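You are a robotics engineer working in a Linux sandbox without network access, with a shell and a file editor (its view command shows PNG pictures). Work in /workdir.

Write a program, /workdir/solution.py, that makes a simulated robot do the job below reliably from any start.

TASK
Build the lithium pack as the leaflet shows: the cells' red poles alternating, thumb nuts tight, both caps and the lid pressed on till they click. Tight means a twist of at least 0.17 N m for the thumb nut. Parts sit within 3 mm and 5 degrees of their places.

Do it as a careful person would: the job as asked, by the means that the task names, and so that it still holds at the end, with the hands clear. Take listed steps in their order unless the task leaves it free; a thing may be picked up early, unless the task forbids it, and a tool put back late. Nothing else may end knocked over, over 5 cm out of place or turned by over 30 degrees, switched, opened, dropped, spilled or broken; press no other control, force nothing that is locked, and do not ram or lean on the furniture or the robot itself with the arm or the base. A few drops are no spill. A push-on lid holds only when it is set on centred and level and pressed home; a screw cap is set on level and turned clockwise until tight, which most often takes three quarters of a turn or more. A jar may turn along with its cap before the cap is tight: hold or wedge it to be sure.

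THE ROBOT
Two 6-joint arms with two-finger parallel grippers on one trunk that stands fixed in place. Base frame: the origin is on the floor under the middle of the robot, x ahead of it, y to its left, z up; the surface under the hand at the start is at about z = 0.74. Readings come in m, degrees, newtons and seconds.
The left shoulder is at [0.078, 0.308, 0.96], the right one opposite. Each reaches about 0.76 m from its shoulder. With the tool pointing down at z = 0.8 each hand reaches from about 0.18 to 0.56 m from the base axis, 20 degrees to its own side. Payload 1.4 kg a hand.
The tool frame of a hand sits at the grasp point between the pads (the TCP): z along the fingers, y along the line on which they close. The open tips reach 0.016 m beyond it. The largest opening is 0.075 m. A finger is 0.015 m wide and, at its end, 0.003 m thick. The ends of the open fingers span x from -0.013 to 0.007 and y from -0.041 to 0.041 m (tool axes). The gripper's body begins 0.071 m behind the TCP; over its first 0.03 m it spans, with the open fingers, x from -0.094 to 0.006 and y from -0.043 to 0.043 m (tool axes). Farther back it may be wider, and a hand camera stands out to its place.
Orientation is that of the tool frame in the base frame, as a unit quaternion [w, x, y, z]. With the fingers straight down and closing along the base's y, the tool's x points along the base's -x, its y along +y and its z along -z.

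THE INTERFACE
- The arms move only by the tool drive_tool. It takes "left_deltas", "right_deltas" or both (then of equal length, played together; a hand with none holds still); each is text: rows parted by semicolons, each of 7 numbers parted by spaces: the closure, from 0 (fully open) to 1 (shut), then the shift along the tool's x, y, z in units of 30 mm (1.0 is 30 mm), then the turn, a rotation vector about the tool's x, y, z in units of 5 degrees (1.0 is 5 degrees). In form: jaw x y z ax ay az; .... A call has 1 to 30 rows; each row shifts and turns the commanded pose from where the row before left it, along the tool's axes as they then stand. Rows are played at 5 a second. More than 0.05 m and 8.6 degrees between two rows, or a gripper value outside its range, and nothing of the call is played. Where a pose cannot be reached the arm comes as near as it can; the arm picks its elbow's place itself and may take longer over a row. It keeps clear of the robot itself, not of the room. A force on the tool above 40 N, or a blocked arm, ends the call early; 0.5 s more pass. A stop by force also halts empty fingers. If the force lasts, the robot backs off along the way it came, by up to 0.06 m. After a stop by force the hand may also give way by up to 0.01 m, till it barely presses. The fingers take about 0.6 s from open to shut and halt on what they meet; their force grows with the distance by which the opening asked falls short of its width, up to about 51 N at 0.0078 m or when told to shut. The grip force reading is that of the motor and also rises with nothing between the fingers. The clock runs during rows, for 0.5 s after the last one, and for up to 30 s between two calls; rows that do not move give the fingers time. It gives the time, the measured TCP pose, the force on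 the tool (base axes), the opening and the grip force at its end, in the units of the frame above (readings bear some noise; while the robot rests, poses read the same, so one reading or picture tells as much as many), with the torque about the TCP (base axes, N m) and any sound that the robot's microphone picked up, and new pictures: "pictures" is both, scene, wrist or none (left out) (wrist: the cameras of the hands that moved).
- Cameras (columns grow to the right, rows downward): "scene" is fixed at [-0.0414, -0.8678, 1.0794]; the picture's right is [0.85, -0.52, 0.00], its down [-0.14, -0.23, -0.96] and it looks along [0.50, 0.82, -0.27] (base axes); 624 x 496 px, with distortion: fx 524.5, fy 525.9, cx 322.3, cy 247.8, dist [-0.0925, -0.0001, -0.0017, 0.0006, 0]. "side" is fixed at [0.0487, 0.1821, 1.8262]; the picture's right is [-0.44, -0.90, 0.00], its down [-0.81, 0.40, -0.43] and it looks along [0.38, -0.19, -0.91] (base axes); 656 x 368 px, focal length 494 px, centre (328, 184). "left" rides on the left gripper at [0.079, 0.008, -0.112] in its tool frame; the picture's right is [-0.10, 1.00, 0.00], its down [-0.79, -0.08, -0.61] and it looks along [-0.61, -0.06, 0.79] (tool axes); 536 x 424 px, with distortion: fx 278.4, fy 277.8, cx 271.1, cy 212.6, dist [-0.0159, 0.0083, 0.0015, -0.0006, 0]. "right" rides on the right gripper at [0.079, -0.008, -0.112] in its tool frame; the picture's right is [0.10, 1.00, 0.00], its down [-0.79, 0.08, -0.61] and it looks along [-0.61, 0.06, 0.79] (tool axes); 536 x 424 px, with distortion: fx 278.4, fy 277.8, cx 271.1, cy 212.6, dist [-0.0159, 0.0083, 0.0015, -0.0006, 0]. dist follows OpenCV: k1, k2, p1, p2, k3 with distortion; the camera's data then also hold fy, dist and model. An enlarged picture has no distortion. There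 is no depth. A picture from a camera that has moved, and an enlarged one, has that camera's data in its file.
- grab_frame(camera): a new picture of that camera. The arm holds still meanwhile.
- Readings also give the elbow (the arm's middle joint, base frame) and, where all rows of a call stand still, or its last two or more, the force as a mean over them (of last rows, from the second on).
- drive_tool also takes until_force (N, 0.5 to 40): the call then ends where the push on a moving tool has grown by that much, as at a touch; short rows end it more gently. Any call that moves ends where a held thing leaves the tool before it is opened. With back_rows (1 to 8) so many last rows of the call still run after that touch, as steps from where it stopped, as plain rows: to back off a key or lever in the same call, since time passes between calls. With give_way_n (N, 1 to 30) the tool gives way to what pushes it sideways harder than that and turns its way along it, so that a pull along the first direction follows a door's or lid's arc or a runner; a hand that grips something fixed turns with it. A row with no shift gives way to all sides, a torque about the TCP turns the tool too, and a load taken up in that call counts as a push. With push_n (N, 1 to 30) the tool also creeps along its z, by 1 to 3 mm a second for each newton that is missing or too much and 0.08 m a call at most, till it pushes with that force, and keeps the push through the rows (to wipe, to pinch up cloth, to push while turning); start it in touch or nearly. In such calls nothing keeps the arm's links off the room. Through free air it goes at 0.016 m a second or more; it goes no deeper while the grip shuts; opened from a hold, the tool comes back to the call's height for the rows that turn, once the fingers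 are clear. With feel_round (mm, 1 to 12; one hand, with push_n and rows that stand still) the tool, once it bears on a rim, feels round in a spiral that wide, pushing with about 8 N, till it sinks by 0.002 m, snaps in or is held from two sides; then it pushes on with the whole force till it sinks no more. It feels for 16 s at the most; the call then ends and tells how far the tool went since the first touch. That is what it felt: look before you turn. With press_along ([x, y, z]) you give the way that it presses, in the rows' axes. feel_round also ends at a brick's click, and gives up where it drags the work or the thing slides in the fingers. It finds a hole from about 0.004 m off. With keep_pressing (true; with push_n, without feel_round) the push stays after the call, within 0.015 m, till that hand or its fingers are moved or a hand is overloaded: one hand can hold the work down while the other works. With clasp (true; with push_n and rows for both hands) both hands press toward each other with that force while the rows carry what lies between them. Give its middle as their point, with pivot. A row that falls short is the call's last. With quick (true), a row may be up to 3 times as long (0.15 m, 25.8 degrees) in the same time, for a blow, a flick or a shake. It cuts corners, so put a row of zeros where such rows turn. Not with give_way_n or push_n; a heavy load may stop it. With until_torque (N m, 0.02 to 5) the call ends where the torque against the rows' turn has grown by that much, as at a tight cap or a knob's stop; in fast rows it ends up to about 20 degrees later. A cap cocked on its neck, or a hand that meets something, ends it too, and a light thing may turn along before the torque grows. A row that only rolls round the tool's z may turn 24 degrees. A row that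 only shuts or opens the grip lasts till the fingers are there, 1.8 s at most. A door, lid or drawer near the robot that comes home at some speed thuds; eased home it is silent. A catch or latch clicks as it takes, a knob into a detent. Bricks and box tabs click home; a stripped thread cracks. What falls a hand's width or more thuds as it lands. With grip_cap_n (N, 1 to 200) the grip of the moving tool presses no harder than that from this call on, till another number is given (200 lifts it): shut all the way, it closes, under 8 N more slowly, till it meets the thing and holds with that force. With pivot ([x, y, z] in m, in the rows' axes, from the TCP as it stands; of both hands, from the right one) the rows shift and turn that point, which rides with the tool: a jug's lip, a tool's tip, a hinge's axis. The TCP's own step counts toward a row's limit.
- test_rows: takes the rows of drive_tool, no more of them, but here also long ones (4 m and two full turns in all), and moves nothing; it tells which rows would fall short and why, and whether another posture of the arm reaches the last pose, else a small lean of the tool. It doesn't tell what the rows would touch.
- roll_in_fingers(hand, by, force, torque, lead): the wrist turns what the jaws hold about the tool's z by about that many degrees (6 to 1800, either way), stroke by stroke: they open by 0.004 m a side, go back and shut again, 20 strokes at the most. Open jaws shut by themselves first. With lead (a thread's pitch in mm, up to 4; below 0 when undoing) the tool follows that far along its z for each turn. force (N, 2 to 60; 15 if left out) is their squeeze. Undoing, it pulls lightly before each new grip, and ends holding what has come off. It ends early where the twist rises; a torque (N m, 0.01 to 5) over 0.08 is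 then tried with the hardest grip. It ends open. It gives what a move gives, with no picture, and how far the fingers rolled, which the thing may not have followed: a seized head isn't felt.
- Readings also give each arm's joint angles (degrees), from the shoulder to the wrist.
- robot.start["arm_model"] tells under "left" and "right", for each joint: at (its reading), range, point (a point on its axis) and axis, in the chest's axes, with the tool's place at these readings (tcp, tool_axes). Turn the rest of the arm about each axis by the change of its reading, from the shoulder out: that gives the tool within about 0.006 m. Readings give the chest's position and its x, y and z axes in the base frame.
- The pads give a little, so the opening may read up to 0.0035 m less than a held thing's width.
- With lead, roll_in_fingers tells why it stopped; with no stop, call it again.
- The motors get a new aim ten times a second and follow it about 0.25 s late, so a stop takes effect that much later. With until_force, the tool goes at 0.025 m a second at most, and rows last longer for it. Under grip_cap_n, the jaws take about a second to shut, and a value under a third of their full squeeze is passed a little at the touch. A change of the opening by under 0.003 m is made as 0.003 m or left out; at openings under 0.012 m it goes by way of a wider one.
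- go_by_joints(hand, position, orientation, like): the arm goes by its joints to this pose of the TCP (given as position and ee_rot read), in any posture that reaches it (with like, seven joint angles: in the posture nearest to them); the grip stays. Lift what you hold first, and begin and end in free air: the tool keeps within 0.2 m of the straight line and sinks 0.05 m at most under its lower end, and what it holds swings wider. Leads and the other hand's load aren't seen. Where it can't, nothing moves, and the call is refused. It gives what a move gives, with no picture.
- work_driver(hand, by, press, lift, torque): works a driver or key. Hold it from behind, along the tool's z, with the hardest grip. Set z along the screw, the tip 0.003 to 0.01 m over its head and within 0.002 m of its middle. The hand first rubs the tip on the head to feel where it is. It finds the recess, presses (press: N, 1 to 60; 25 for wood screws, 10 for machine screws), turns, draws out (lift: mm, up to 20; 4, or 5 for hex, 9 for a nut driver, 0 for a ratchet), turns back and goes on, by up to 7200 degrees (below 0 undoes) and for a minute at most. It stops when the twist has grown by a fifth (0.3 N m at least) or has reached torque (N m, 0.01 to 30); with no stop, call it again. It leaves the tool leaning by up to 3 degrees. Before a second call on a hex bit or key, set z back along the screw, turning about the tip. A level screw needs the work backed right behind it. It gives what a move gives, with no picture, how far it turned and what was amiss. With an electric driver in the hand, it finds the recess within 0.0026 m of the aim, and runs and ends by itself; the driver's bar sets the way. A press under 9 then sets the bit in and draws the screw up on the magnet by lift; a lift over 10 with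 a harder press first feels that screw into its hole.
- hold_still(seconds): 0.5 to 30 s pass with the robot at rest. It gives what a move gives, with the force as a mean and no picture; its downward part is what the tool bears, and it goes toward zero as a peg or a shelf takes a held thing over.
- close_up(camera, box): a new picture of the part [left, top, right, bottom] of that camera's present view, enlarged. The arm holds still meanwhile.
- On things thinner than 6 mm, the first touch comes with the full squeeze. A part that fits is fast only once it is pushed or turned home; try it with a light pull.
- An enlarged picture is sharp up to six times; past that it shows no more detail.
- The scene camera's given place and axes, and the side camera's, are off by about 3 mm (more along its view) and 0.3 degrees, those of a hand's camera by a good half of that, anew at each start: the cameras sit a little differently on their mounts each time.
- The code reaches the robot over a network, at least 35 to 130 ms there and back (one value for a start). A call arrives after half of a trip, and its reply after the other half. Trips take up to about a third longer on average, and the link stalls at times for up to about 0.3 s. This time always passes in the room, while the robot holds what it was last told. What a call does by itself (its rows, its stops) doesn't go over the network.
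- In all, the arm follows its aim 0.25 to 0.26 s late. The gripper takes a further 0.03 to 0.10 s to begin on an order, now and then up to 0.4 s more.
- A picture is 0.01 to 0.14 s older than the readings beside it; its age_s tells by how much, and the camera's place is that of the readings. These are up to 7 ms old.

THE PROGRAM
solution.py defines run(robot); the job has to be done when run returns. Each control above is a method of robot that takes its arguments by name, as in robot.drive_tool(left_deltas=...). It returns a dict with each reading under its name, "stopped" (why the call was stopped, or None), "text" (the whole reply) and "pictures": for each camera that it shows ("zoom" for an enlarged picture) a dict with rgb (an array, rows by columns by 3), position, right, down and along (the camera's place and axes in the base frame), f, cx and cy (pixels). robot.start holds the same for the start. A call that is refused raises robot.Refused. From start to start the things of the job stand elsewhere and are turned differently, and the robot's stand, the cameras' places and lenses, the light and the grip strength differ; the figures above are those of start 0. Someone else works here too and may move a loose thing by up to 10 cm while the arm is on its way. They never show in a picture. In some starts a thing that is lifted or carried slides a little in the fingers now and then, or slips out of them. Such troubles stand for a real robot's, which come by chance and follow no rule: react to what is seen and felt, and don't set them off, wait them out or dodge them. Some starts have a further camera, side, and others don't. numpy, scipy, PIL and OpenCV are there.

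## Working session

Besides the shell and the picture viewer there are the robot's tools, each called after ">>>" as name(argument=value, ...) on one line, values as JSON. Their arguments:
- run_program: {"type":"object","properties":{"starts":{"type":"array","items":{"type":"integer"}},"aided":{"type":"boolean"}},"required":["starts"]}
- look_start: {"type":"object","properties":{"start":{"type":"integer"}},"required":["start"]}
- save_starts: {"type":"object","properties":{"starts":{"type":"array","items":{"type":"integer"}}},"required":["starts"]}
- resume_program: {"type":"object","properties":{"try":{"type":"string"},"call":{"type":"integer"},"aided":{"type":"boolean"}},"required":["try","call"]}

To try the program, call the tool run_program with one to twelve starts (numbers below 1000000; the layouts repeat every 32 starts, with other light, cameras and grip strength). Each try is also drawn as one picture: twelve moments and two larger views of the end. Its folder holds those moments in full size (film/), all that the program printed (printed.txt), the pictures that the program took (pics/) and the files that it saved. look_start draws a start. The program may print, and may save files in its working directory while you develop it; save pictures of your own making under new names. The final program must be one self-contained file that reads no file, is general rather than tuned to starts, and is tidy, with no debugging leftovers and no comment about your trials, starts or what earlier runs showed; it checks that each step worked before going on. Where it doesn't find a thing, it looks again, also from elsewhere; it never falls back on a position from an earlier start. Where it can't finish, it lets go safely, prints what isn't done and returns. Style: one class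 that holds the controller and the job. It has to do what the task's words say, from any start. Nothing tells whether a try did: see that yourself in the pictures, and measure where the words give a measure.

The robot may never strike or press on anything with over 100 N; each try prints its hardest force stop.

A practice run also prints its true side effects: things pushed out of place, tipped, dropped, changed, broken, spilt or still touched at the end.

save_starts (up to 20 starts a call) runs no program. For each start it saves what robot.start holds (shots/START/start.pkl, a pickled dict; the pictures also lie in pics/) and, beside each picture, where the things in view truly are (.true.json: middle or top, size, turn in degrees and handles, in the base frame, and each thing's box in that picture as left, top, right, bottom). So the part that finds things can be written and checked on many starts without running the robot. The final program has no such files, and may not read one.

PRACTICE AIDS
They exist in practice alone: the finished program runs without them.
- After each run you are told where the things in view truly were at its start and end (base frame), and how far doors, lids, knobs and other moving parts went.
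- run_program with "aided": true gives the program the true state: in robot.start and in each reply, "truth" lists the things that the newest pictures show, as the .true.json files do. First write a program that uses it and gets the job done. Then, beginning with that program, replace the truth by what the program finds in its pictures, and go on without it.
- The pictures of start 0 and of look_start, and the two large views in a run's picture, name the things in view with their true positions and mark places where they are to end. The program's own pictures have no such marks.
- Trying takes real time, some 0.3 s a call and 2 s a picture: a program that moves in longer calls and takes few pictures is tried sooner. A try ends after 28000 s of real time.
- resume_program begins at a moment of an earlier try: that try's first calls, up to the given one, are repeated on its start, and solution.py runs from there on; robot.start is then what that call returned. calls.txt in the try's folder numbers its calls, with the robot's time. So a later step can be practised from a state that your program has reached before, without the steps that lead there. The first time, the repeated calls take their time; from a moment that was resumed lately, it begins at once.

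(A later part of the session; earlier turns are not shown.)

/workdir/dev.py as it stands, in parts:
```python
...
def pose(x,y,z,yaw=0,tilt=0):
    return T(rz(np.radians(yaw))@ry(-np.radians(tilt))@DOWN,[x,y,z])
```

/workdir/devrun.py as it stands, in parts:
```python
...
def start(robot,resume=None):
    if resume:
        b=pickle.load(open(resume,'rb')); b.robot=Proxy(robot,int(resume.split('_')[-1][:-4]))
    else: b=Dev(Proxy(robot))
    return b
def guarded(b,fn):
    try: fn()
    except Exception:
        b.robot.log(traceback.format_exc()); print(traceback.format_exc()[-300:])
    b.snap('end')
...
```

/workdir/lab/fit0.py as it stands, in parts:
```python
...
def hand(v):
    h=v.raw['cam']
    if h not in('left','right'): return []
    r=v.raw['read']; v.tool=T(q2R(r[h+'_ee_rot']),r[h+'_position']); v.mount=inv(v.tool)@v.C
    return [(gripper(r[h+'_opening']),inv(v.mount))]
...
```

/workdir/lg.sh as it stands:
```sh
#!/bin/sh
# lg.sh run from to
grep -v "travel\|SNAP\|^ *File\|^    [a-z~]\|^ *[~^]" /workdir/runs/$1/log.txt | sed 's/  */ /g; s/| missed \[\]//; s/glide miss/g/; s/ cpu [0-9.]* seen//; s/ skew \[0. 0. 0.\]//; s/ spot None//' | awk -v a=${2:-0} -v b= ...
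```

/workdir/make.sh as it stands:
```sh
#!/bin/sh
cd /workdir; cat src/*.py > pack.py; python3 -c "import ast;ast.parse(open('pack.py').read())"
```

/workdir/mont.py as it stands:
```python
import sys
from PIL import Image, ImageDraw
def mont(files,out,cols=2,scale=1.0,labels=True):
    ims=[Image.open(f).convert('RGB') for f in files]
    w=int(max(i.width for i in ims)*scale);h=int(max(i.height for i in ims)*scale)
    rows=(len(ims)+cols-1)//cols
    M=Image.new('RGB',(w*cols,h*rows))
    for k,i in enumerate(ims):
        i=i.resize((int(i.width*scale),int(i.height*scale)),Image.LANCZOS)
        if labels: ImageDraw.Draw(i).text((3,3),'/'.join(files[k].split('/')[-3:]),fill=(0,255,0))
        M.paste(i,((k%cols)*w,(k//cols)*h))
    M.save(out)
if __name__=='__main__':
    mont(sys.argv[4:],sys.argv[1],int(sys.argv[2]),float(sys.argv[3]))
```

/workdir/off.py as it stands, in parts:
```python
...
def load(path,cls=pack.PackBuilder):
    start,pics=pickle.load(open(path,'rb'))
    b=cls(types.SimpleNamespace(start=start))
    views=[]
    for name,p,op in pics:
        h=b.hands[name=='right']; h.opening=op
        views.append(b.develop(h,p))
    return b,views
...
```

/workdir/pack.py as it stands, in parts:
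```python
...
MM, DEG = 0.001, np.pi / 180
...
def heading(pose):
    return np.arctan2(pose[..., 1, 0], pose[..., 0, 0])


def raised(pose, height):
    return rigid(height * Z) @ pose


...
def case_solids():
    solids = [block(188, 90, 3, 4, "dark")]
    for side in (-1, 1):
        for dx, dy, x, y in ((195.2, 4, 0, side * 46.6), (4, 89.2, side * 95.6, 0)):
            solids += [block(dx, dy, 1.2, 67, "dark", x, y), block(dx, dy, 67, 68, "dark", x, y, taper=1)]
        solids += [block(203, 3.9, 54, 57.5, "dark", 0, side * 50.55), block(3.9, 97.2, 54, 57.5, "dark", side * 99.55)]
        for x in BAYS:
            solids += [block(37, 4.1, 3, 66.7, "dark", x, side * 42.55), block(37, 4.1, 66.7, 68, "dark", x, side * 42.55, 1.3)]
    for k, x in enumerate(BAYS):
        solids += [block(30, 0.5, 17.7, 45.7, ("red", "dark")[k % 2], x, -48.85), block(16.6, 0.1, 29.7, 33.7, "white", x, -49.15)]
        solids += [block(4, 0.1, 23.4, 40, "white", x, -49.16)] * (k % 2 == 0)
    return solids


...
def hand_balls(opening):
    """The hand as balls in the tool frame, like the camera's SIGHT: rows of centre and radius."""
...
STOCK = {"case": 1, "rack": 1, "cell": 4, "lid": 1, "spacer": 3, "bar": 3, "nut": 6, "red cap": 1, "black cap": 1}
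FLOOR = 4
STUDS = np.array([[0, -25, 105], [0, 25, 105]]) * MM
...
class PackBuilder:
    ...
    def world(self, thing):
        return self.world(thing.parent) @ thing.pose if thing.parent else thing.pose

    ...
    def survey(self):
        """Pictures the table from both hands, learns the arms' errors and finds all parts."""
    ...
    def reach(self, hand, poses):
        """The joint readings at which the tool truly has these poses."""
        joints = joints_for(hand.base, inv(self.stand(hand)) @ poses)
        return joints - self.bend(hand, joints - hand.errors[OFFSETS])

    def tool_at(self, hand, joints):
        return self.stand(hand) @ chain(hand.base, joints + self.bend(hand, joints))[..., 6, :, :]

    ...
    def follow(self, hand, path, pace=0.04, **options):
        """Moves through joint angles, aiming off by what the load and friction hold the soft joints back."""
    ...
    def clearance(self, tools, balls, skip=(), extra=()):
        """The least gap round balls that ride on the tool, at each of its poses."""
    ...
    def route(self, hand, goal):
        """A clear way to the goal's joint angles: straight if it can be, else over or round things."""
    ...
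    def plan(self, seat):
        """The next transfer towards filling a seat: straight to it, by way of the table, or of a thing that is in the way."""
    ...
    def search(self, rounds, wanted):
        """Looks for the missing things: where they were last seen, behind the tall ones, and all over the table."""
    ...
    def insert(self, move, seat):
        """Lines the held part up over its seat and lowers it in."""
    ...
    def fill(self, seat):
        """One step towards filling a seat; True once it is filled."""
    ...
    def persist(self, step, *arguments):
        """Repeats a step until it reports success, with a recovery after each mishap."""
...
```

```bash
cd /workdir
sed -i 's/^FLOOR = 4/FLOOR = 5/' src/35_job.py && sed -i 's/solids = \[block(188, 90, 3, 4, "dark")\]/solids = [block(188, 90, 4, 5, "dark")]/' src/30_shapes.py && ./make.sh; cat > solution.py <<'E'
import sys; sys.path.insert(0,'/workdir')
import devrun, numpy as np
from pack import *
def run(robot):
    b=devrun.start(robot)
    def job():
        b.survey(); b.search(1,b.things); b.persist(b.bring_case)
        for _ in range(3):
            if b.fill(b.seats[-1]): break
    devrun.guarded(b,job)
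E
```

```text
(no output)
```

>>> run_program(starts=[0,1,2,3])

```text
start 0: the program ran to its end; ended at 235 s after 180 calls; force stops 0; side effects: none; picture: runs/021_start0/film.png
truly, at the start (base frame, m): cell case middle [0.519, -0.096, 0.774], turned -17.0 degrees; lithium cell middle [0.314, 0.438, 0.798], turned 137.0 degrees; lithium cell middle [0.318, 0.1, 0.798], turned 85.0 degrees; lithium cell middle [0.332, 0.303, 0.798], turned 111.0 degrees; lithium cell middle [0.652, 0.307, 0.798], turned -144.0 degrees; air spacer middle [0.462, 0.273, 0.779], turned -89.0 degrees; air spacer middle [0.464, 0.218, 0.779], turned -89.0 degrees; air spacer middle [0.465, 0.163, 0.779], turned -89.0 degrees; bus bar middle [0.314, -0.076, 0.747], turned -120.0 degrees; bus bar middle [0.366, -0.344, 0.747], turned -146.0 degrees; bus bar middle [0.457, -0.28, 0.747], turned 169.0 degrees; thumb nut middle [0.483, 0.092, 0.752], turned 167.0 degrees; thumb nut middle [0.467, -0.342, 0.752], turned 57.0 degrees; thumb nut middle [0.293, -0.362, 0.752], turned 134.0 degrees; thumb nut middle [0.375, 0.0, 0.752], turned 110.0 degrees; thumb nut middle [0.288, -0.212, 0.752], turned -7.0 degrees
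truly, at the end (base frame, m): cell case middle [0.374, -0.108, 0.774], turned -6.0 degrees; lithium cell middle [0.314, 0.438, 0.798], turned 137.0 degrees; lithium cell middle [0.318, 0.1, 0.798], turned 85.0 degrees; lithium cell middle [0.332, 0.303, 0.798], turned 111.0 degrees; lithium cell middle [0.652, 0.307, 0.798], turned -144.0 degrees; air spacer middle [0.462, 0.273, 0.779], turned -89.0 degrees; air spacer middle [0.464, 0.218, 0.779], turned -89.0 degrees; air spacer middle [0.465, 0.163, 0.779], turned -89.0 degrees; bus bar middle [0.3, 0.017, 0.747], turned -172.0 degrees; bus bar middle [0.366, -0.344, 0.747], turned -146.0 degrees; bus bar middle [0.457, -0.28, 0.747], turned 169.0 degrees; thumb nut middle [0.483, 0.092, 0.752], turned 167.0 degrees; thumb nut middle [0.467, -0.342, 0.752], turned 57.0 degrees; thumb nut middle [0.293, -0.362, 0.752], turned 134.0 degrees; thumb nut middle [0.375, 0.0, 0.752], turned 110.0 degrees; thumb nut middle [0.288, -0.212, 0.752], turned -7.0 degrees
 in job
    b.survey(); b.search(1,b.things); b.persist(b.bring_case)
                                      ~~~~~~~~~^^^^^^^^^^^^^^
  File "/workdir/pack.py", line 1533, in persist
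    raise RuntimeError(trouble or "a part is missing or out of reach")
RuntimeError: a part is missing or out of reach

start 1: the program ran to its end; ended at 112 s after 85 calls; force stops 0; side effects: none; picture: runs/021_start1/film.png
truly, at the start (base frame, m): cell case middle [0.284, 0.125, 0.774], turned 180.0 degrees; lithium cell middle [0.244, -0.002, 0.798], turned -102.0 degrees; lithium cell middle [0.223, 0.246, 0.798], turned 171.0 degrees; lithium cell middle [0.285, 0.439, 0.798], turned 52.0 degrees; lithium cell middle [0.461, 0.119, 0.798], turned -127.0 degrees; air spacer middle [0.491, 0.404, 0.779], turned -111.0 degrees; air spacer middle [0.471, 0.352, 0.779], turned -111.0 degrees; air spacer middle [0.452, 0.301, 0.779], turned -111.0 degrees; bus bar middle [0.286, -0.232, 0.747], turned 93.0 degrees; bus bar middle [0.214, -0.129, 0.747], turned 112.0 degrees; bus bar middle [0.225, -0.386, 0.747], turned 169.0 degrees; thumb nut middle [0.527, -0.006, 0.752], turned -96.0 degrees; thumb nut middle [0.52, -0.209, 0.752], turned 101.0 degrees; thumb nut middle [0.281, -0.308, 0.752], turned 80.0 degrees; thumb nut middle [0.386, 0.026, 0.752], turned -173.0 degrees; thumb nut middle [0.455, -0.104, 0.752], turned 110.0 degrees
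truly, at the end (base frame, m): cell case middle [0.283, 0.124, 0.774], turned 179.0 degrees; lithium cell middle [0.244, -0.002, 0.798], turned -102.0 degrees; lithium cell middle [0.223, 0.246, 0.798], turned 171.0 degrees; lithium cell middle [0.285, 0.439, 0.798], turned 52.0 degrees; lithium cell middle [0.461, 0.119, 0.798], turned -127.0 degrees; air spacer middle [0.491, 0.404, 0.779], turned -111.0 degrees; air spacer middle [0.471, 0.352, 0.779], turned -111.0 degrees; air spacer middle [0.452, 0.301, 0.779], turned -111.0 degrees; bus bar middle [0.286, -0.232, 0.747], turned 93.0 degrees; bus bar middle [0.214, -0.129, 0.747], turned 112.0 degrees; bus bar middle [0.225, -0.386, 0.747], turned 169.0 degrees; thumb nut middle [0.527, -0.006, 0.752], turned -96.0 degrees; thumb nut middle [0.52, -0.209, 0.752], turned 101.0 degrees; thumb nut middle [0.281, -0.308, 0.752], turned 80.0 degrees; thumb nut middle [0.386, 0.026, 0.752], turned -173.0 degrees; thumb nut middle [0.455, -0.104, 0.752], turned 110.0 degrees

start 2: the program ran to its end; ended at 159 s after 122 calls; force stops 1, the hardest at 40 N; side effects: none; picture: runs/021_start2/film.png
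truly, at the start (base frame, m): cell case middle [0.459, 0.048, 0.774], turned -89.0 degrees; lithium cell middle [0.325, 0.456, 0.798], turned -109.0 degrees; lithium cell middle [0.405, 0.311, 0.798], turned -118.0 degrees; lithium cell middle [0.32, 0.29, 0.798], turned -168.0 degrees; lithium cell middle [0.303, 0.156, 0.798], turned -16.0 degrees; air spacer middle [0.542, 0.364, 0.779], turned -100.0 degrees; air spacer middle [0.532, 0.31, 0.779], turned -100.0 degrees; air spacer middle [0.523, 0.256, 0.779], turned -100.0 degrees; bus bar middle [0.405, -0.21, 0.747], turned 25.0 degrees; bus bar middle [0.307, -0.228, 0.747], turned 3.0 degrees; bus bar middle [0.297, -0.401, 0.747], turned 33.0 degrees; thumb nut middle [0.607, 0.076, 0.752], turned 154.0 degrees; thumb nut middle [0.417, -0.276, 0.752], turned -150.0 degrees; thumb nut middle [0.557, 0.13, 0.752], turned -137.0 degrees; thumb nut middle [0.441, -0.117, 0.752], turned -164.0 degrees; thumb nut middle [0.373, -0.098, 0.752], turned 178.0 degrees
truly, at the end (base frame, m): cell case middle [0.398, 0.043, 0.774], turned -107.0 degrees; lithium cell middle [0.325, 0.456, 0.798], turned -109.0 degrees; lithium cell middle [0.405, 0.311, 0.798], turned -118.0 degrees; lithium cell middle [0.32, 0.29, 0.798], turned -168.0 degrees; lithium cell middle [0.303, 0.156, 0.798], turned -16.0 degrees; air spacer middle [0.542, 0.364, 0.779], turned -100.0 degrees; air spacer middle [0.532, 0.31, 0.779], turned -100.0 degrees; air spacer middle [0.523, 0.256, 0.779], turned -100.0 degrees; bus bar middle [0.405, -0.21, 0.747], turned 25.0 degrees; bus bar middle [0.307, -0.228, 0.747], turned 3.0 degrees; bus bar middle [0.297, -0.401, 0.747], turned 33.0 degrees; thumb nut middle [0.607, 0.076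, 0.752], turned 154.0 degrees; thumb nut middle [0.417, -0.276, 0.752], turned -150.0 degrees; thumb nut middle [0.557, 0.13, 0.752], turned -137.0 degrees; thumb nut middle [0.441, -0.117, 0.752], turned -164.0 degrees; thumb nut middle [0.373, -0.098, 0.752], turned 178.0 degrees
^^^^^^^^^^^^^^^^^^^^^^^^^^^^^^^^^^^^
  File "/workdir/pack.py", line 981, in drive
    raise RuntimeError(reply["stopped"])
RuntimeError: stopped in row 18 (right hand): the force on the tool passed its limit at 40 N (the readings are from after the stop); the commanded pose is now the measured one

start 3: the program ran to its end; ended at 149 s after 127 calls; force stops 0; side effects: none; picture: runs/021_start3/film.png
truly, at the start (base frame, m): cell case middle [0.521, 0.017, 0.774], turned -100.0 degrees; lithium cell middle [0.541, 0.179, 0.798], turned -66.0 degrees; lithium cell middle [0.36, 0.255, 0.798], turned 103.0 degrees; lithium cell middle [0.543, 0.476, 0.798], turned -39.0 degrees; lithium cell middle [0.372, 0.405, 0.798], turned -161.0 degrees; air spacer middle [0.529, 0.381, 0.779], turned -85.0 degrees; air spacer middle [0.533, 0.326, 0.779], turned -85.0 degrees; air spacer middle [0.538, 0.271, 0.779], turned -85.0 degrees; bus bar middle [0.343, -0.092, 0.747], turned -27.0 degrees; bus bar middle [0.419, -0.515, 0.747], turned -129.0 degrees; bus bar middle [0.293, -0.396, 0.747], turned -170.0 degrees; thumb nut middle [0.419, 0.167, 0.752], turned 12.0 degrees; thumb nut middle [0.487, -0.164, 0.752], turned -9.0 degrees; thumb nut middle [0.439, -0.19, 0.752], turned 100.0 degrees; thumb nut middle [0.291, -0.267, 0.752], turned -121.0 degrees; thumb nut middle [0.639, -0.216, 0.752], turned 49.0 degrees
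truly, at the end (base frame, m): cell case middle [0.383, -0.002, 0.774], turned -102.0 degrees; lithium cell middle [0.541, 0.179, 0.798], turned -66.0 degrees; lithium cell middle [0.36, 0.255, 0.798], turned 103.0 degrees; lithium cell middle [0.543, 0.476, 0.798], turned -39.0 degrees; lithium cell middle [0.372, 0.405, 0.798], turned -161.0 degrees; air spacer middle [0.529, 0.381, 0.779], turned -85.0 degrees; air spacer middle [0.533, 0.326, 0.779], turned -85.0 degrees; air spacer middle [0.538, 0.271, 0.779], turned -85.0 degrees; bus bar middle [0.352, -0.158, 0.747], turned -25.0 degrees; bus bar middle [0.419, -0.515, 0.747], turned -129.0 degrees; bus bar middle [0.293, -0.396, 0.747], turned -170.0 degrees; thumb nut middle [0.419, 0.167, 0.752], turned 12.0 degrees; thumb nut middle [0.487, -0.164, 0.752], turned -9.0 degrees; thumb nut middle [0.439, -0.19, 0.752], turned 100.0 degrees; thumb nut middle [0.291, -0.267, 0.752], turned -121.0 degrees; thumb nut middle [0.639, -0.216, 0.752], turned 49.0 degrees
```

```bash
cd /workdir && cat > sl.sh <<'E'
#!/bin/sh
# short log: sl.sh run from to
./lg.sh $1 ${2:-0} ${3:-99999} 400 | grep -v " g \[\|line_up\|bear\| jaws\| release\| withdraw\| lift \| look \(left\|right\)\|look_at" | sed "s/; the commanded pose is now the measured one//g; s/\['stop.*//; s/(the readings are from after the stop)//" | cut -c1-${4:-170}
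E
chmod +x sl.sh; for k in 0 1 2 3; do echo == $k; ./sl.sh 021_start$k | head -40; done
```

```text
== 0
 0 0.0 survey
 28 42.7 search 1 
 28 42.7 bring_case
 28 42.7 take [left bar 10 tilt 0 cost 10.6 spot [0.301, 0.017]]
 42 70.1 set_down [left bar 10 tilt 0 cost 10.6 spot [0.301, 0.017]]
 49 76.7 bring_case
 49 76.7 slide_case [right case 0 tilt 0 cost 0.0 spot [0.372, -0.111]]
 49 76.7 take [right case 0 tilt 0 cost 0.0 spot [0.372, -0.111]]
 63 101.4 bring_case
 63 101.4 slide_case [left case 0 tilt 0 cost 0.0 spot [0.371, -0.12]]
 63 101.4 take [left case 0 tilt 0 cost 0.0 spot [0.371, -0.12]]
 78 122.4 bring_case
 78 122.4 slide_case [right case 0 tilt 0 cost 0.0 spot [0.366, -0.108]]
 78 122.4 take [right case 0 tilt 0 cost 0.0 spot [0.366, -0.108]]
 94 144.6 bring_case
 94 144.6 slide_case [right case 0 tilt 0 cost 0.0 spot [0.368, -0.116]]
 94 144.6 take [right case 0 tilt 0 cost 0.0 spot [0.368, -0.116]]
 112 158.9 bring_case
 112 158.9 slide_case [right case 0 tilt 0 cost 0.0 spot [0.374, -0.122]]
 112 158.9 take [right case 0 tilt 0 cost 0.0 spot [0.374, -0.122]]
 122 166.0 TROUBLE the case is not where it should be
 122 166.0 recover
 122 166.0 search 1 
 125 173.0 bring_case
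 125 173.0 slide_case [left case 0 tilt 0 cost 0.0 spot [0.373, -0.116]]
 125 173.0 take [left case 0 tilt 0 cost 0.0 spot [0.373, -0.116]]
 141 192.9 bring_case
 141 192.9 slide_case [right case 0 tilt 0 cost 0.0 spot [0.376, -0.124]]
 141 192.9 take [right case 0 tilt 0 cost 0.0 spot [0.376, -0.124]]
 155 213.8 bring_case
 155 213.8 slide_case [right case 0 tilt 0 cost 0.0 spot [0.377, -0.126]]
 155 213.8 take [right case 0 tilt 0 cost 0.0 spot [0.377, -0.126]]
 167 224.1 bring_case
 167 224.1 slide_case [right case 0 tilt 0 cost 0.0 spot [0.377, -0.125]]
 167 224.1 take [right case 0 tilt 0 cost 0.0 spot [0.377, -0.125]]
 180 234.2 Traceback (most recent call last):
RuntimeError: a part is missing or out of reach

== 1
 0 0.0 survey
 28 44.0 search 1 
 28 44.0 bring_case
 28 44.0 fill lid at (0, 0)
 28 44.0 take [right lid 6 tilt 30 cost 6.9]
 39 67.4 insert [right lid 6 tilt 30 cost 6.9] lid at (0, 0)
 75 100.5 fasten right lid at (0, 0)
 76 102.5 8 [-1.8, -1.7, 10.2] [-0.12, 0.11, -0.01] [-1.6 -2.6 62.9]
 77 102.5 [-0.2 0.4 61.6 -0.2 0. 0.1]
 78 104.4 14 [-0.8, 0.8, 16.6] [-0.18, 0.14, 0.0] [-0.4 -0.7 61.8]
 79 104.4 [-0.3 1.1 61.2 -0.2 -0.1 0.2]
 80 106.1 ! drive_tool {} None ['heard: snap'] []
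 80 106.1 20 [-0.4, 3.1, 23.1] [-0.56, 0.21, -0.06] [ 0.4 3.7 58.5]
 81 106.1 [ 0. 1.8 59.9 -0. 0.1 0.2]
 85 112.1 PLACED lid 6 off seat [-0.6 0.6 -0.3] yaw 0.0 tilt 0.3
== 2
 0 0.0 survey
 28 44.3 search 1 
 28 44.3 bring_case
 28 44.3 slide_case [left case 0 tilt 0 cost 0.0 spot [0.384, 0.048]]
 28 44.3 take [left case 0 tilt 0 cost 0.0 spot [0.384, 0.048]]
 40 69.8 bring_case
 40 69.8 slide_case [left case 0 tilt 0 cost 0.0 spot [0.392, 0.042]]
 40 69.8 take [left case 0 tilt 0 cost 0.0 spot [0.392, 0.042]]
 53 82.2 bring_case
 53 82.2 slide_case [left case 0 tilt 0 cost 0.0 spot [0.391, 0.043]]
 53 82.2 take [left case 0 tilt 0 cost 0.0 spot [0.391, 0.043]]
 71 98.1 bring_case
 71 98.1 slide_case [left case 0 tilt 0 cost 0.0 spot [0.386, 0.044]]
 71 98.1 take [left case 0 tilt 0 cost 0.0 spot [0.386, 0.044]]
 83 110.1 bring_case
 83 110.1 slide_case [left case 0 tilt 0 cost 0.0 spot [0.384, 0.045]]
 83 110.1 take [left case 0 tilt 0 cost 0.0 spot [0.384, 0.045]]
 95 121.4 bring_case
 95 121.4 slide_case [left case 0 tilt 0 cost 0.0 spot [0.391, 0.043]]
 95 121.4 take [left case 0 tilt 0 cost 0.0 spot [0.391, 0.043]]
 107 134.6 bring_case
 107 134.6 slide_case [left case 0 tilt 0 cost 0.0 spot [0.39, 0.043]]
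 107 134.6 take [left case 0 tilt 0 cost 0.0 spot [0.39, 0.043]]
 119 147.2 bring_case
 119 147.2 fill lid at (0, 0)
 119 147.2 take [right lid 6 tilt 40 cost 12.5 spot [0.559, -0.293]]
 122 158.7 ! drive_tool {} stopped in row 18 (right hand): the force on the tool passed its limit at 40 N  
 122 158.7 TROUBLE stopped in row 18 (right hand): the force on the tool passed its limit at 40 N 
 122 158.7 Traceback (most recent call last):
RuntimeError: stopped in row 18 (right hand): the force on the tool passed its limit at 40 N 

== 3
 0 0.0 survey
 28 44.4 search 1 
 28 44.4 bring_case
 28 44.4 take [right bar 10 tilt 0 cost 10.4 spot [0.35, -0.159]]
 40 66.0 set_down [right bar 10 tilt 0 cost 10.4 spot [0.35, -0.159]]
 47 71.9 bring_case
 47 71.9 slide_case [right case 0 tilt 15 cost 1.0 spot [0.356, 0.002]]
 47 71.9 take [right case 0 tilt 15 cost 1.0 spot [0.356, 0.002]]
 60 89.5 bring_case
 60 89.5 fill lid at (0, 0)
 60 89.5 take [right lid 6 tilt 30 cost 6.1]
 72 102.5 insert [right lid 6 tilt 30 cost 6.1] lid at (0, 0)
 117 138.8 fasten right lid at (0, 0)
 118 140.6 8 [-0.7, -0.6, 10.4] [-0.05, -0.01, 0.02] [-1.9 0.7 59.2]
 119 140.6 [ -2.1 1.1 58.3 -1. 0.7 -179.8]
 120 142.2 14 [-1.1, -0.9, 15.3] [-0.07, 0.13, 0.08] [-2.1 0.5 58.7]
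 121 142.2 [ -2.4 1.3 57.8 -1. 0.8 -179.7]
 122 143.8 ! drive_tool {} None ['heard: snap'] []
 122 143.8 20 [-1.7, -2.7, 20.7] [-0.08, -0.04, 0.07] [-2.4 0.3 57.2]
 123 143.8 [ -2.3 1.4 56.4 -1.2 0.8 -179.7]
 127 149.3 PLACED lid 6 off seat [-1.2 0.3 -0.2] yaw -179.8 tilt 0.3
```

```bash
cd /workdir && ./lg.sh 021_start0 49 80 200 | sed 's/look \(left\|right\) .* in hand/look in hand/'; ./lg.sh 021_start2 28 54 200| sed 's/look \(left\|right\) .* in hand/look in hand/'; grep -A12 " 119 .*fill" runs/021_start2/log.txt | cut -c1-200; tail -5 runs/021_start2/calls.txt | cut -c1-300
```

```text
 49 76.7 look left nut13 bar10 cell3 case0  
 49 76.7 bring_case
 49 76.7 slide_case [right case 0 tilt 0 cost 0.0 spot [0.372, -0.111]]
 49 76.7 take [right case 0 tilt 0 cost 0.0 spot [0.372, -0.111]]
 51 86.4 jaws 24.0 -> 23.8 0.0
 53 91.0 look right nut15 nut13 bar10 cell3 case0  
 53 91.0 line_up right case 0 0.0015
 54 91.9 g [ 0.7 -0. 2.9] [ 0.2 -0.3 0.4] F [ 0.8 -0.1 1.5] z 93.2
 55 92.7 g [-0.1 0.9 1.7] [ 0.2 -0.2 -0.1] F [-3. -1. 0.7] z 92.0
 56 92.7 look right nut15 nut13 bar10 cell3 case0  
 57 94.0 g [-0.7 -0.9 1.5] [ 0.2 -0.1 -0.2] F [-1.9 -2.7 0.8] z 65.9
 57 94.0 line_up right case 0 0.0012
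 58 94.0 look right nut13 bar10 cell3 case0  
 59 95.2 jaws 0.0 -> 7.8 51.0
 60 99.1 release right 
 61 100.0 jaws 24.0 -> 23.8 0.2
 61 100.0 withdraw right case 0
 62 101.4 g [-1.2 -1.9 -3.1] [-0. 0.4 -0.2] F [ 0.4 0.4 -1.1] z 94.7
 63 101.4 look right nut13 bar10 cell5 case0  
 63 101.4 bring_case
 63 101.4 slide_case [left case 0 tilt 0 cost 0.0 spot [0.371, -0.12]]
 63 101.4 take [left case 0 tilt 0 cost 0.0 spot [0.371, -0.12]]
 65 109.1 jaws 24.0 -> 24.0 0.1
 67 114.5 look left nut17 nut16 bar12 lid6 case0  
 67 114.5 line_up left case 0 0.0015
 68 115.4 g [1.3 0.4 1.9] [ 0. -0.2 -0.2] F [ 3.6 -7. -0.2] z 92.0
 69 115.4 look left nut17 nut16 bar12 lid6 case0  
 70 116.3 g [0.7 0.2 1. ] [-0.2 0.1 -0. ] F [-1.8 3.1 -0.3] z 91.1
 71 116.3 look left nut17 nut16 bar12 lid6 case0  
 72 117.7 g [0.3 0.2 1.8] [ 0.1 0. -0.1] F [-5. 10.1 0.3] z 65.9
 72 117.7 line_up left case 0 0.0012
 73 117.7 look left nut17 bar12 case0  
 74 118.8 jaws 0.0 -> 7.8 51.1
 75 120.0 release left 
 76 120.9 jaws 24.0 -> 23.8 0.1
 76 120.9 withdraw left case 0
 77 122.4 g [ 0.5 -0.4 -2.3] [0. 0.5 0.2] F [-5.4 12.2 -0.6] z 94.7
 78 122.4 look left redcap19 nut17 bar12 case0  
 78 122.4 bring_case
 78 122.4 slide_case [right case 0 tilt 0 cost 0.0 spot [0.366, -0.108]]
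 78 122.4 take [right case 0 tilt 0 cost 0.0 spot [0.366, -0.108]]
 80 130.7 jaws 24.0 -> 23.8 0.0
 28 44.3 search 1 
 28 44.3 bring_case
 28 44.3 slide_case [left case 0 tilt 0 cost 0.0 spot [0.384, 0.048]]
 28 44.3 take [left case 0 tilt 0 cost 0.0 spot [0.384, 0.048]]
 29 58.2 jaws 24.0 -> 23.9 0.1
 31 61.9 look left nut16 spacer8 spacer7 rack1 case0  
 31 61.9 line_up left case 0 0.0015
 32 62.9 g [0.5 1. 1.2] [-0.1 -0.1 -0.1] F [-9.6 3.1 -0.8] z 91.4
 33 62.9 look left nut16 spacer8 spacer7 rack1 case0  
 34 64.4 g [0.8 0.9 1.5] [-0.1 -0.1 -0. ] F [0.7 0. 1.6] z 65.6
 34 64.4 line_up left case 0 0.0012
 35 64.4 look left spacer8 spacer7 rack1 case0  
 36 65.7 jaws 0.0 -> 7.8 50.0
 37 67.5 release left 
 38 68.5 jaws 24.0 -> 23.9 0.0
 38 68.5 withdraw left case 0
 39 69.8 g [-0.3 -0.2 -3.6] [-0.1 0.3 -0.1] F [-1.8 0.8 -1.3] z 98.2
 40 69.8 look left nut17 spacer8 spacer7 lid6 rack1 case0  
 40 69.8 bring_case
 40 69.8 slide_case [left case 0 tilt 0 cost 0.0 spot [0.392, 0.042]]
 40 69.8 take [left case 0 tilt 0 cost 0.0 spot [0.392, 0.042]]
 41 73.0 jaws 24.0 -> 23.9 0.0
 43 73.8 look left nut18 nut17 spacer8 spacer7 lid6 rack1 case0  
 43 73.8 line_up left case 0 0.0015
 44 74.9 g [-0.7 -1.2 0.7] [-0.2 0.1 0.4] F [-0.5 -0.2 -0.3] z 90.4
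 45 74.9 look left nut17 nut16 spacer8 spacer7 lid6 rack1 case0  
 46 76.3 g [ 0.9 -0.7 2.3] [-0.2 0.1 0.2] F [-1.3 -0.2 0.9] z 66.1
 46 76.3 line_up left case 0 0.0012
 47 77.1 g [-0.2 0.2 -0.4] [ 0. 0.1 -0.1] F [ 0.8 -0.6 -0.2] z 63.4
 48 77.1 look left nut17 nut16 spacer7 lid6 rack1 case0  
 49 78.3 jaws 0.0 -> 7.8 49.7
 50 79.8 release left 
 51 80.7 jaws 24.0 -> 23.9 0.0
 51 80.7 withdraw left case 0
 52 82.2 g [-1.8 0.7 -4.7] [-0.2 0.7 -0. ] F [ 0.7 -1.2 -0.9] z 92.1
 53 82.2 look left nut17 spacer8 spacer7 lid6 rack1 case0  
 53 82.2 bring_case
 53 82.2 slide_case [left case 0 tilt 0 cost 0.0 spot [0.391, 0.043]]
 53 82.2 take [left case 0 tilt 0 cost 0.0 spot [0.391, 0.043]]
 54 85.4 jaws 24.0 -> 23.9 0.0
 119  147.2  fill lid at (0, 0)
 119  147.2    take [right lid 6 tilt 40 cost 12.5 skew [0. 0. 0.] spot [0.559, -0.293]]
 119  147.2      travel left 
 121  154.6      jaws 28.4 -> 28.1 0.0
 121  154.6      travel right 
 122  158.7        ! drive_tool {} stopped in row 18 (right hand): the force on the tool passed its limit at 40 N (the readings are from after the stop); the commanded pose is now the measured one ['s
 122  158.7        TROUBLE stopped in row 18 (right hand): the force on the tool passed its limit at 40 N (the readings are from after the stop); the commanded pose is now the measured one
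 122  158.7  Traceback (most recent call last):
  File "/workdir/devrun.py", line 102, in guarded
    try: fn()
         ~~^^
  File "solution.py", line 9, in job
    if b.fill(b.seats[-1]): break
118 147.2 s drive_tool
119 147.2 s grab_frame
120 153.4 s drive_tool
121 154.6 s drive_tool
122 158.7 s drive_tool
```

View /workdir/runs/021_start2/film.png

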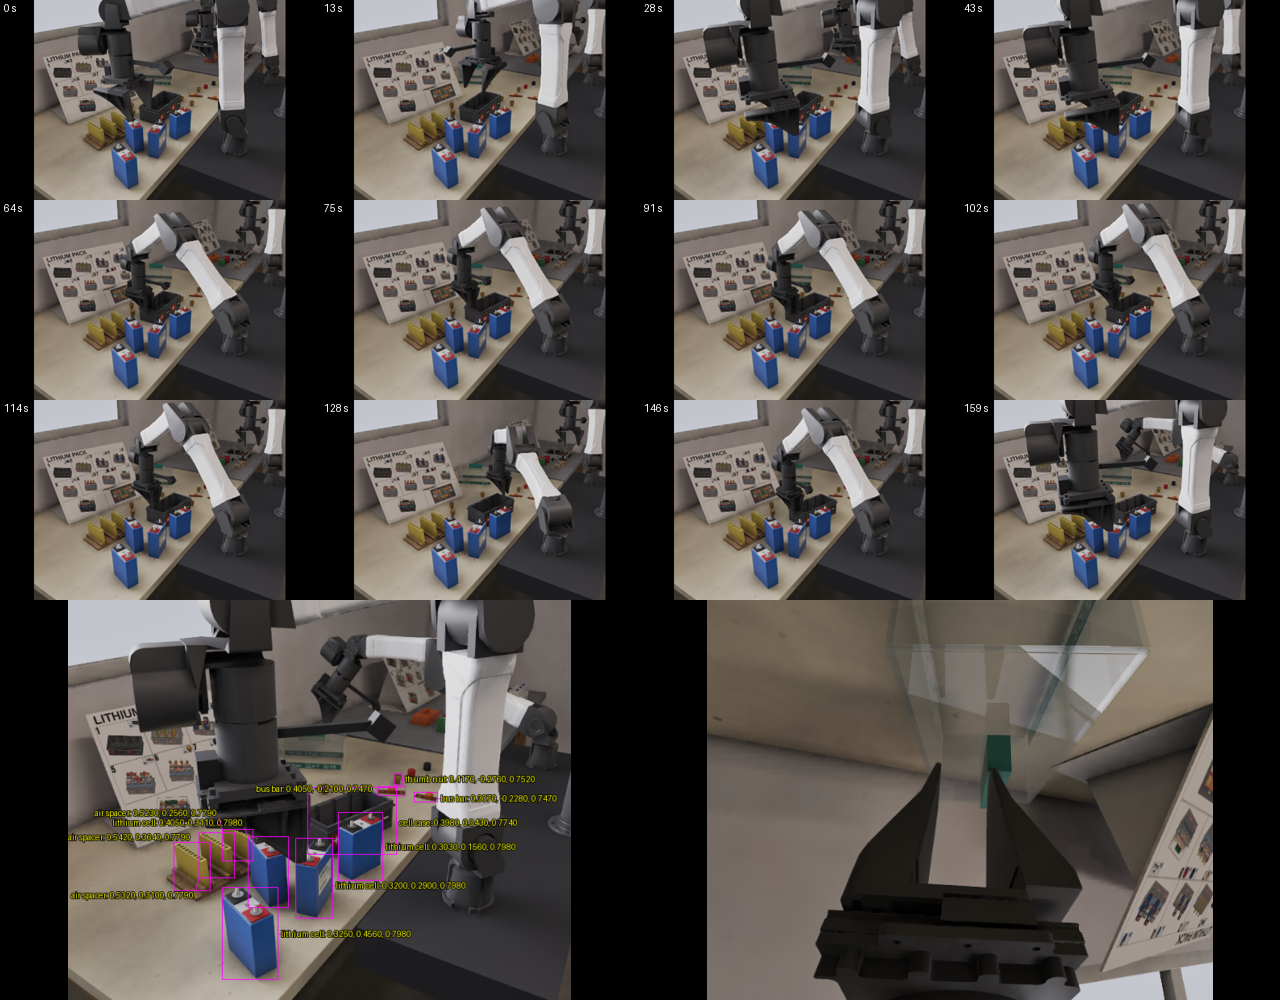

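```bash
cd /workdir && cat > t30.py <<'E'
from devrun import *
b=pickle.load(open('runs/021_start2/state_122.pkl','rb'))
h=b.hands[1]
print(h.joints/DEG, h.pose[:3,3]/MM, h.pose[:3,2]*100)
lid=b.things[6]; print(lid.pose[:3,3]/MM, heading(lid.pose)/DEG, b.table/MM)
print(b.clearance(h.pose[None],hand_balls(h.opening))/MM)
b0=pickle.load(open('runs/021_start2/state_119.pkl','rb'))
m=b0.plan(b0.seats[-1]); g=raised(b0.world(m.thing)@m.skew@m.take,0.033); print(b0.reach(m.hand,g)/DEG, g[:3,3]/MM, m.hand.joints/DEG)
p=b0.route(m.hand,b0.reach(m.hand,g)); print(p[::4]/DEG); print(b0.tool_at(m.hand,p[::4])[:,:3,3]/MM)
E
python3 t30.py; ls runs/021_start2/film | tail -3
```

```text
[ -5.1  60.5 -52.4 -49.5  15.8  22.3] [ 684.9 -326.3  888. ] [ 57.2  21.  -79.3]
[ 705.9 -285.5  740.3] -155.3726057388907 [[ 260.  -417.6]
 [ 630.   457.4]]
[22.3]
[ -1.9  64.4 -56.8 -51.4  17.3  23.9] [ 702.4 -287.   878.8] [-54.2   4.1   6.1 -10.   -0.7   4.1]
[[-54.2   4.1   6.1 -10.   -0.7   4.1]
 [-48.2  11.   -1.2 -14.8   1.4   6.4]
 [-40.1  20.3 -10.8 -21.1   4.1   9.5]
 [-32.1  29.6 -20.5 -27.5   6.9  12.5]
 [-24.   38.9 -30.2 -33.9   9.7  15.5]
 [-15.9  48.2 -39.9 -40.2  12.5  18.6]
 [ -7.9  57.4 -49.5 -46.6  15.3  21.6]
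 [ -1.9  64.4 -56.8 -51.4  17.3  23.9]]
[[ 207.9 -484.1  998.5]
 [ 264.7 -505.6  990.5]
 [ 348.3 -517.7  976.9]
 [ 436.1 -508.6  960.1]
 [ 522.1 -477.3  940.6]
 [ 600.5 -424.2  919.1]
 [ 665.4 -351.8  896.3]
 [ 702.3 -286.9  878.7]]
09_128s.png
10_146s.png
11_159s.png
```

```bash
cd /workdir && ./lg.sh 021_start1 39 76 200 | sed 's/look \(left\|right\) .* in hand/look in hand/' | grep -v line_up; python3 mont.py tmp/m.png 2 0.8 $(ls runs/021_start1/ov/*.jpg | tail -9 | head -2) $(ls runs/021_start3/ov/*.jpg | tail -6 | head -1)  $(ls runs/021_start3/ov/*.jpg | tail -1)
```

```text
 39 67.4 look in hand [-0.3 -0.1 -0.1 0.4 0. -0. ]
 39 67.4 insert [right lid 6 tilt 30 cost 6.9] lid at (0, 0)
 41 73.1 look in hand [-0.1 -0.1 0.5 0.5 0.1 -0.2]
 42 75.4 g [ 0.5 -1.4 2.5] [ 0.2 -0.1 0.1] F [ 0.7 5.2 -1.9] z 75.1
 43 76.3 g [ 0.7 -1.1 2.7] [-0.1 -0.2 0.3] F [1.5 8.9 1. ] z 75.3
 44 77.1 g [ 0.4 -1.1 2.2] [-0. -0.2 0.2] F [ 0.8 -0.2 -1. ] z 74.7
 45 77.9 g [ 0.6 -0.9 1.7] [ 0.1 -0.1 -0. ] F [-1.1 -0.7 -1.3] z 74.3
 46 78.7 g [ 0.7 -0.8 1.5] [ 0.1 -0.1 -0.1] F [-1.3 -5.1 -1.3] z 74.1
 47 78.7 look in hand [ 0.1 -0.1 1.2 0.4 0.5 -0.4]
 48 80.6 g [ 2.4 2.9 17.3] [-0.9 -0.9 -0.3] F [0.6 5.2 7.5] z 70.8
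 49 80.6 look in hand [ 0.2 -0.1 1.3 0.4 0.6 -0.4]
 50 81.8 g [ 3.3 2.8 -1.2] [-0.6 -0.8 -0. ] F [-2.3 -8. -1.9] z 71.3
 51 82.6 g [ 3.5 3.9 -1.3] [-0.3 -0.8 0.6] F [ 0. -1.8 2.3] z 71.2
 52 83.4 g [ 3.5 4. -1. ] [-0.4 -0.8 0.6] F [2.3 2. 1.7] z 71.5
 53 84.2 g [ 2.8 3.9 -1.2] [-0.3 -0.6 0.4] F [-0.1 -0.8 -1.6] z 71.3
 54 85.0 g [-0.4 0.2 -3.3] [0.2 0. 0. ] F [ 1. 0.9 -1. ] z 69.3
 55 85.0 look in hand [ 0.1 -0.1 1.4 0.4 0.8 -0.4]
 56 86.1 g [ 0.1 0.1 -2.8] [ 0.3 0.2 -0. ] F [1.6 4.3 0.4] z 69.7
 57 86.9 g [-0.1 -0.3 -2.8] [0.3 0.2 0. ] F [ 0. -1.7 -2.5] z 69.8
 58 87.7 g [-0.3 -0.5 -2.9] [0.3 0.2 0. ] F [ 0. -0.6 -2.5] z 69.7
 59 88.4 g [-0.4 -0.5 -3.8] [0.1 0.2 0.2] F [ 0.4 -3.2 -3.9] z 68.8
 60 89.3 g [-0.8 -0.6 -1.5] [0.1 0.2 0.2] F [ 0.8 -0.8 -5.8] z 71.0
 61 89.3 look in hand [ 0.1 -0.1 1.6 0.4 0.9 -0.4]
 62 90.4 g [-0.7 -0.5 -1. ] [0.1 0.4 0.2] F [ 0.3 -1.3 -4. ] z 71.5
 63 91.2 g [-1.8 -2.9 1.7] [ 0.6 0.6 -0. ] F [-1.1 -0.3 -2. ] z 74.3
 64 92.0 g [-2.4 -3. 1.5] [ 0.3 0.5 -0.3] F [ 0.7 2.1 -0.6] z 74.0
 65 92.8 g [-2.4 -3.2 0.2] [ 0.1 0. -0.3] F [-2.9 -7.6 -3.8] z 72.7
 66 93.6 g [-2.5 -2.1 0.9] [ 0.2 0.1 -0.5] F [-0.8 -4.9 -3.4] z 73.4
 67 93.6 look in hand [ 0.1 -0.1 1.9 0.4 1.1 -0.4]
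 68 94.7 g [-3.6 -0. 0.9] [-0.1 0.4 -0.5] F [-0.2 -4.4 -4. ] z 73.4
 69 95.5 g [-3.2 -0.2 0.8] [-0. 0.5 -0.5] F [2.1 6.9 0.6] z 73.3
 70 96.3 g [-2.3 -0.4 0.1] [ 0.1 0.3 -0.3] F [-0.2 0. -0.3] z 72.6
 71 97.1 g [-0. -0.6 -4.1] [ 0.1 -0.1 0.2] F [2.3 9.8 0.5] z 68.5
 72 97.9 g [ 0.2 -0.8 -2.2] [ 0.2 -0.1 0.1] F [-1.7 -4.3 -5.8] z 70.3
 73 97.9 look in hand [ 0.2 -0.1 2.2 0.5 1.2 -0.4]
 74 99.8 g [-0.2 0.3 8.1] [-0.2 -0. 0.2] F [-0.6 1.6 2.3] z 61.7
 75 100.5 g [-0.2 -0. 7.1] [-0.1 0. 0.2] F [-1.6 -2.2 0.1] z 61.7
 75 100.5 fasten right lid at (0, 0)
 75 100.5 bear right -8
 76 102.5 8 [-1.8, -1.7, 10.2] [-0.12, 0.11, -0.01] [-1.6 -2.6 62.9]
```

View /workdir/tmp/m.png

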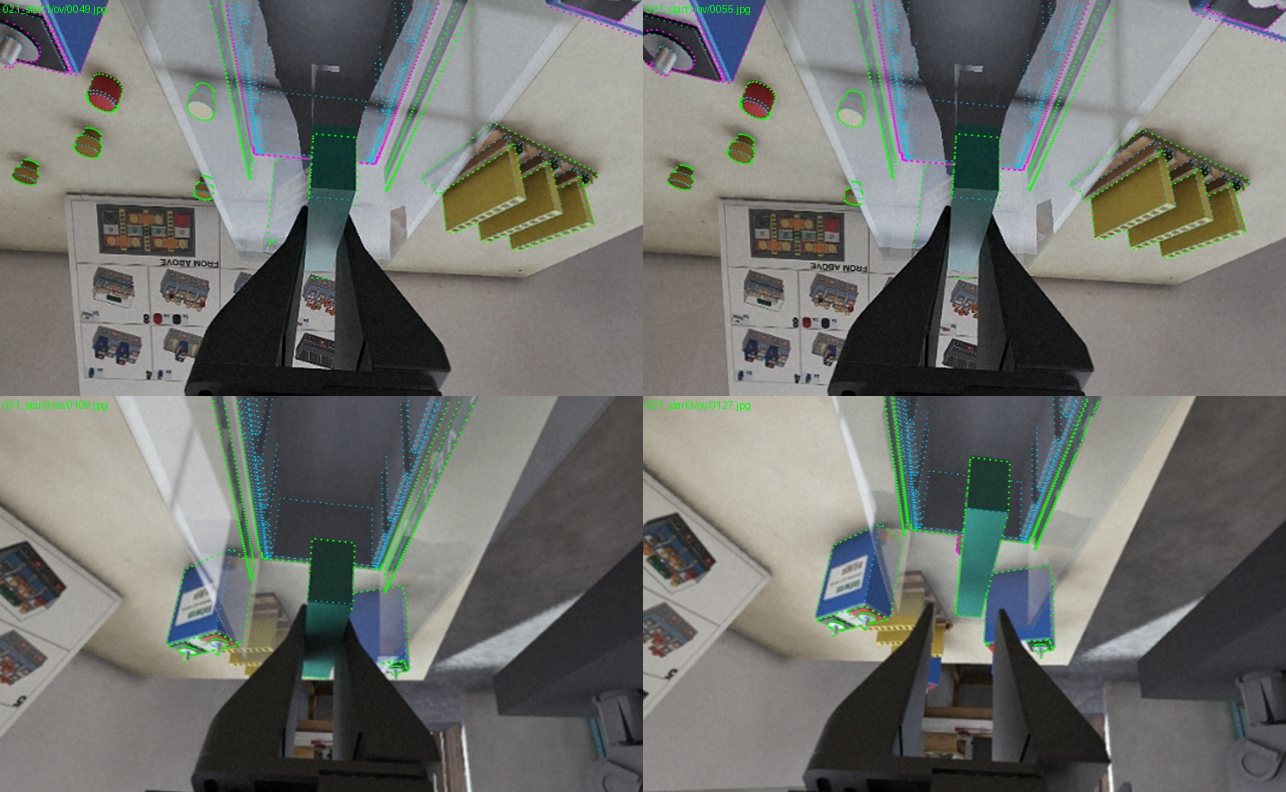

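```bash
cd /workdir
cat > solution.py <<'E'
import sys; sys.path.insert(0,'/workdir')
import devrun, numpy as np
from pack import *
def run(robot):
    b=devrun.start(robot); L=b.robot.log
    def job():
        for hand in b.hands:
            def q(e): return np.array([40*hand.side,-2.5-e*0.85+8,e,-45,0,0])*DEG
            b.follow(hand,q(-15))
            for pace in (0.045,0.02,0.008):
                for e in (-42,-50,-57,-64):
                    out=[]
                    for tgt in (e,e+22):
                        try:
                            r=b.follow(hand,q(tgt),pace); out.append('%.0f'%norm(r[hand.name+'_force']))
                        except RuntimeError as x: out.append('STOP@%.0f'%(hand.joints[2]/DEG))
                        if tgt==e: z=hand.pose[:3,3]/MM
                    L('RES',hand.name,pace,e,out,z)
            b.follow(hand,q(-15),0.02)
    devrun.guarded(b,job)
E
```

```text
(no output)
```

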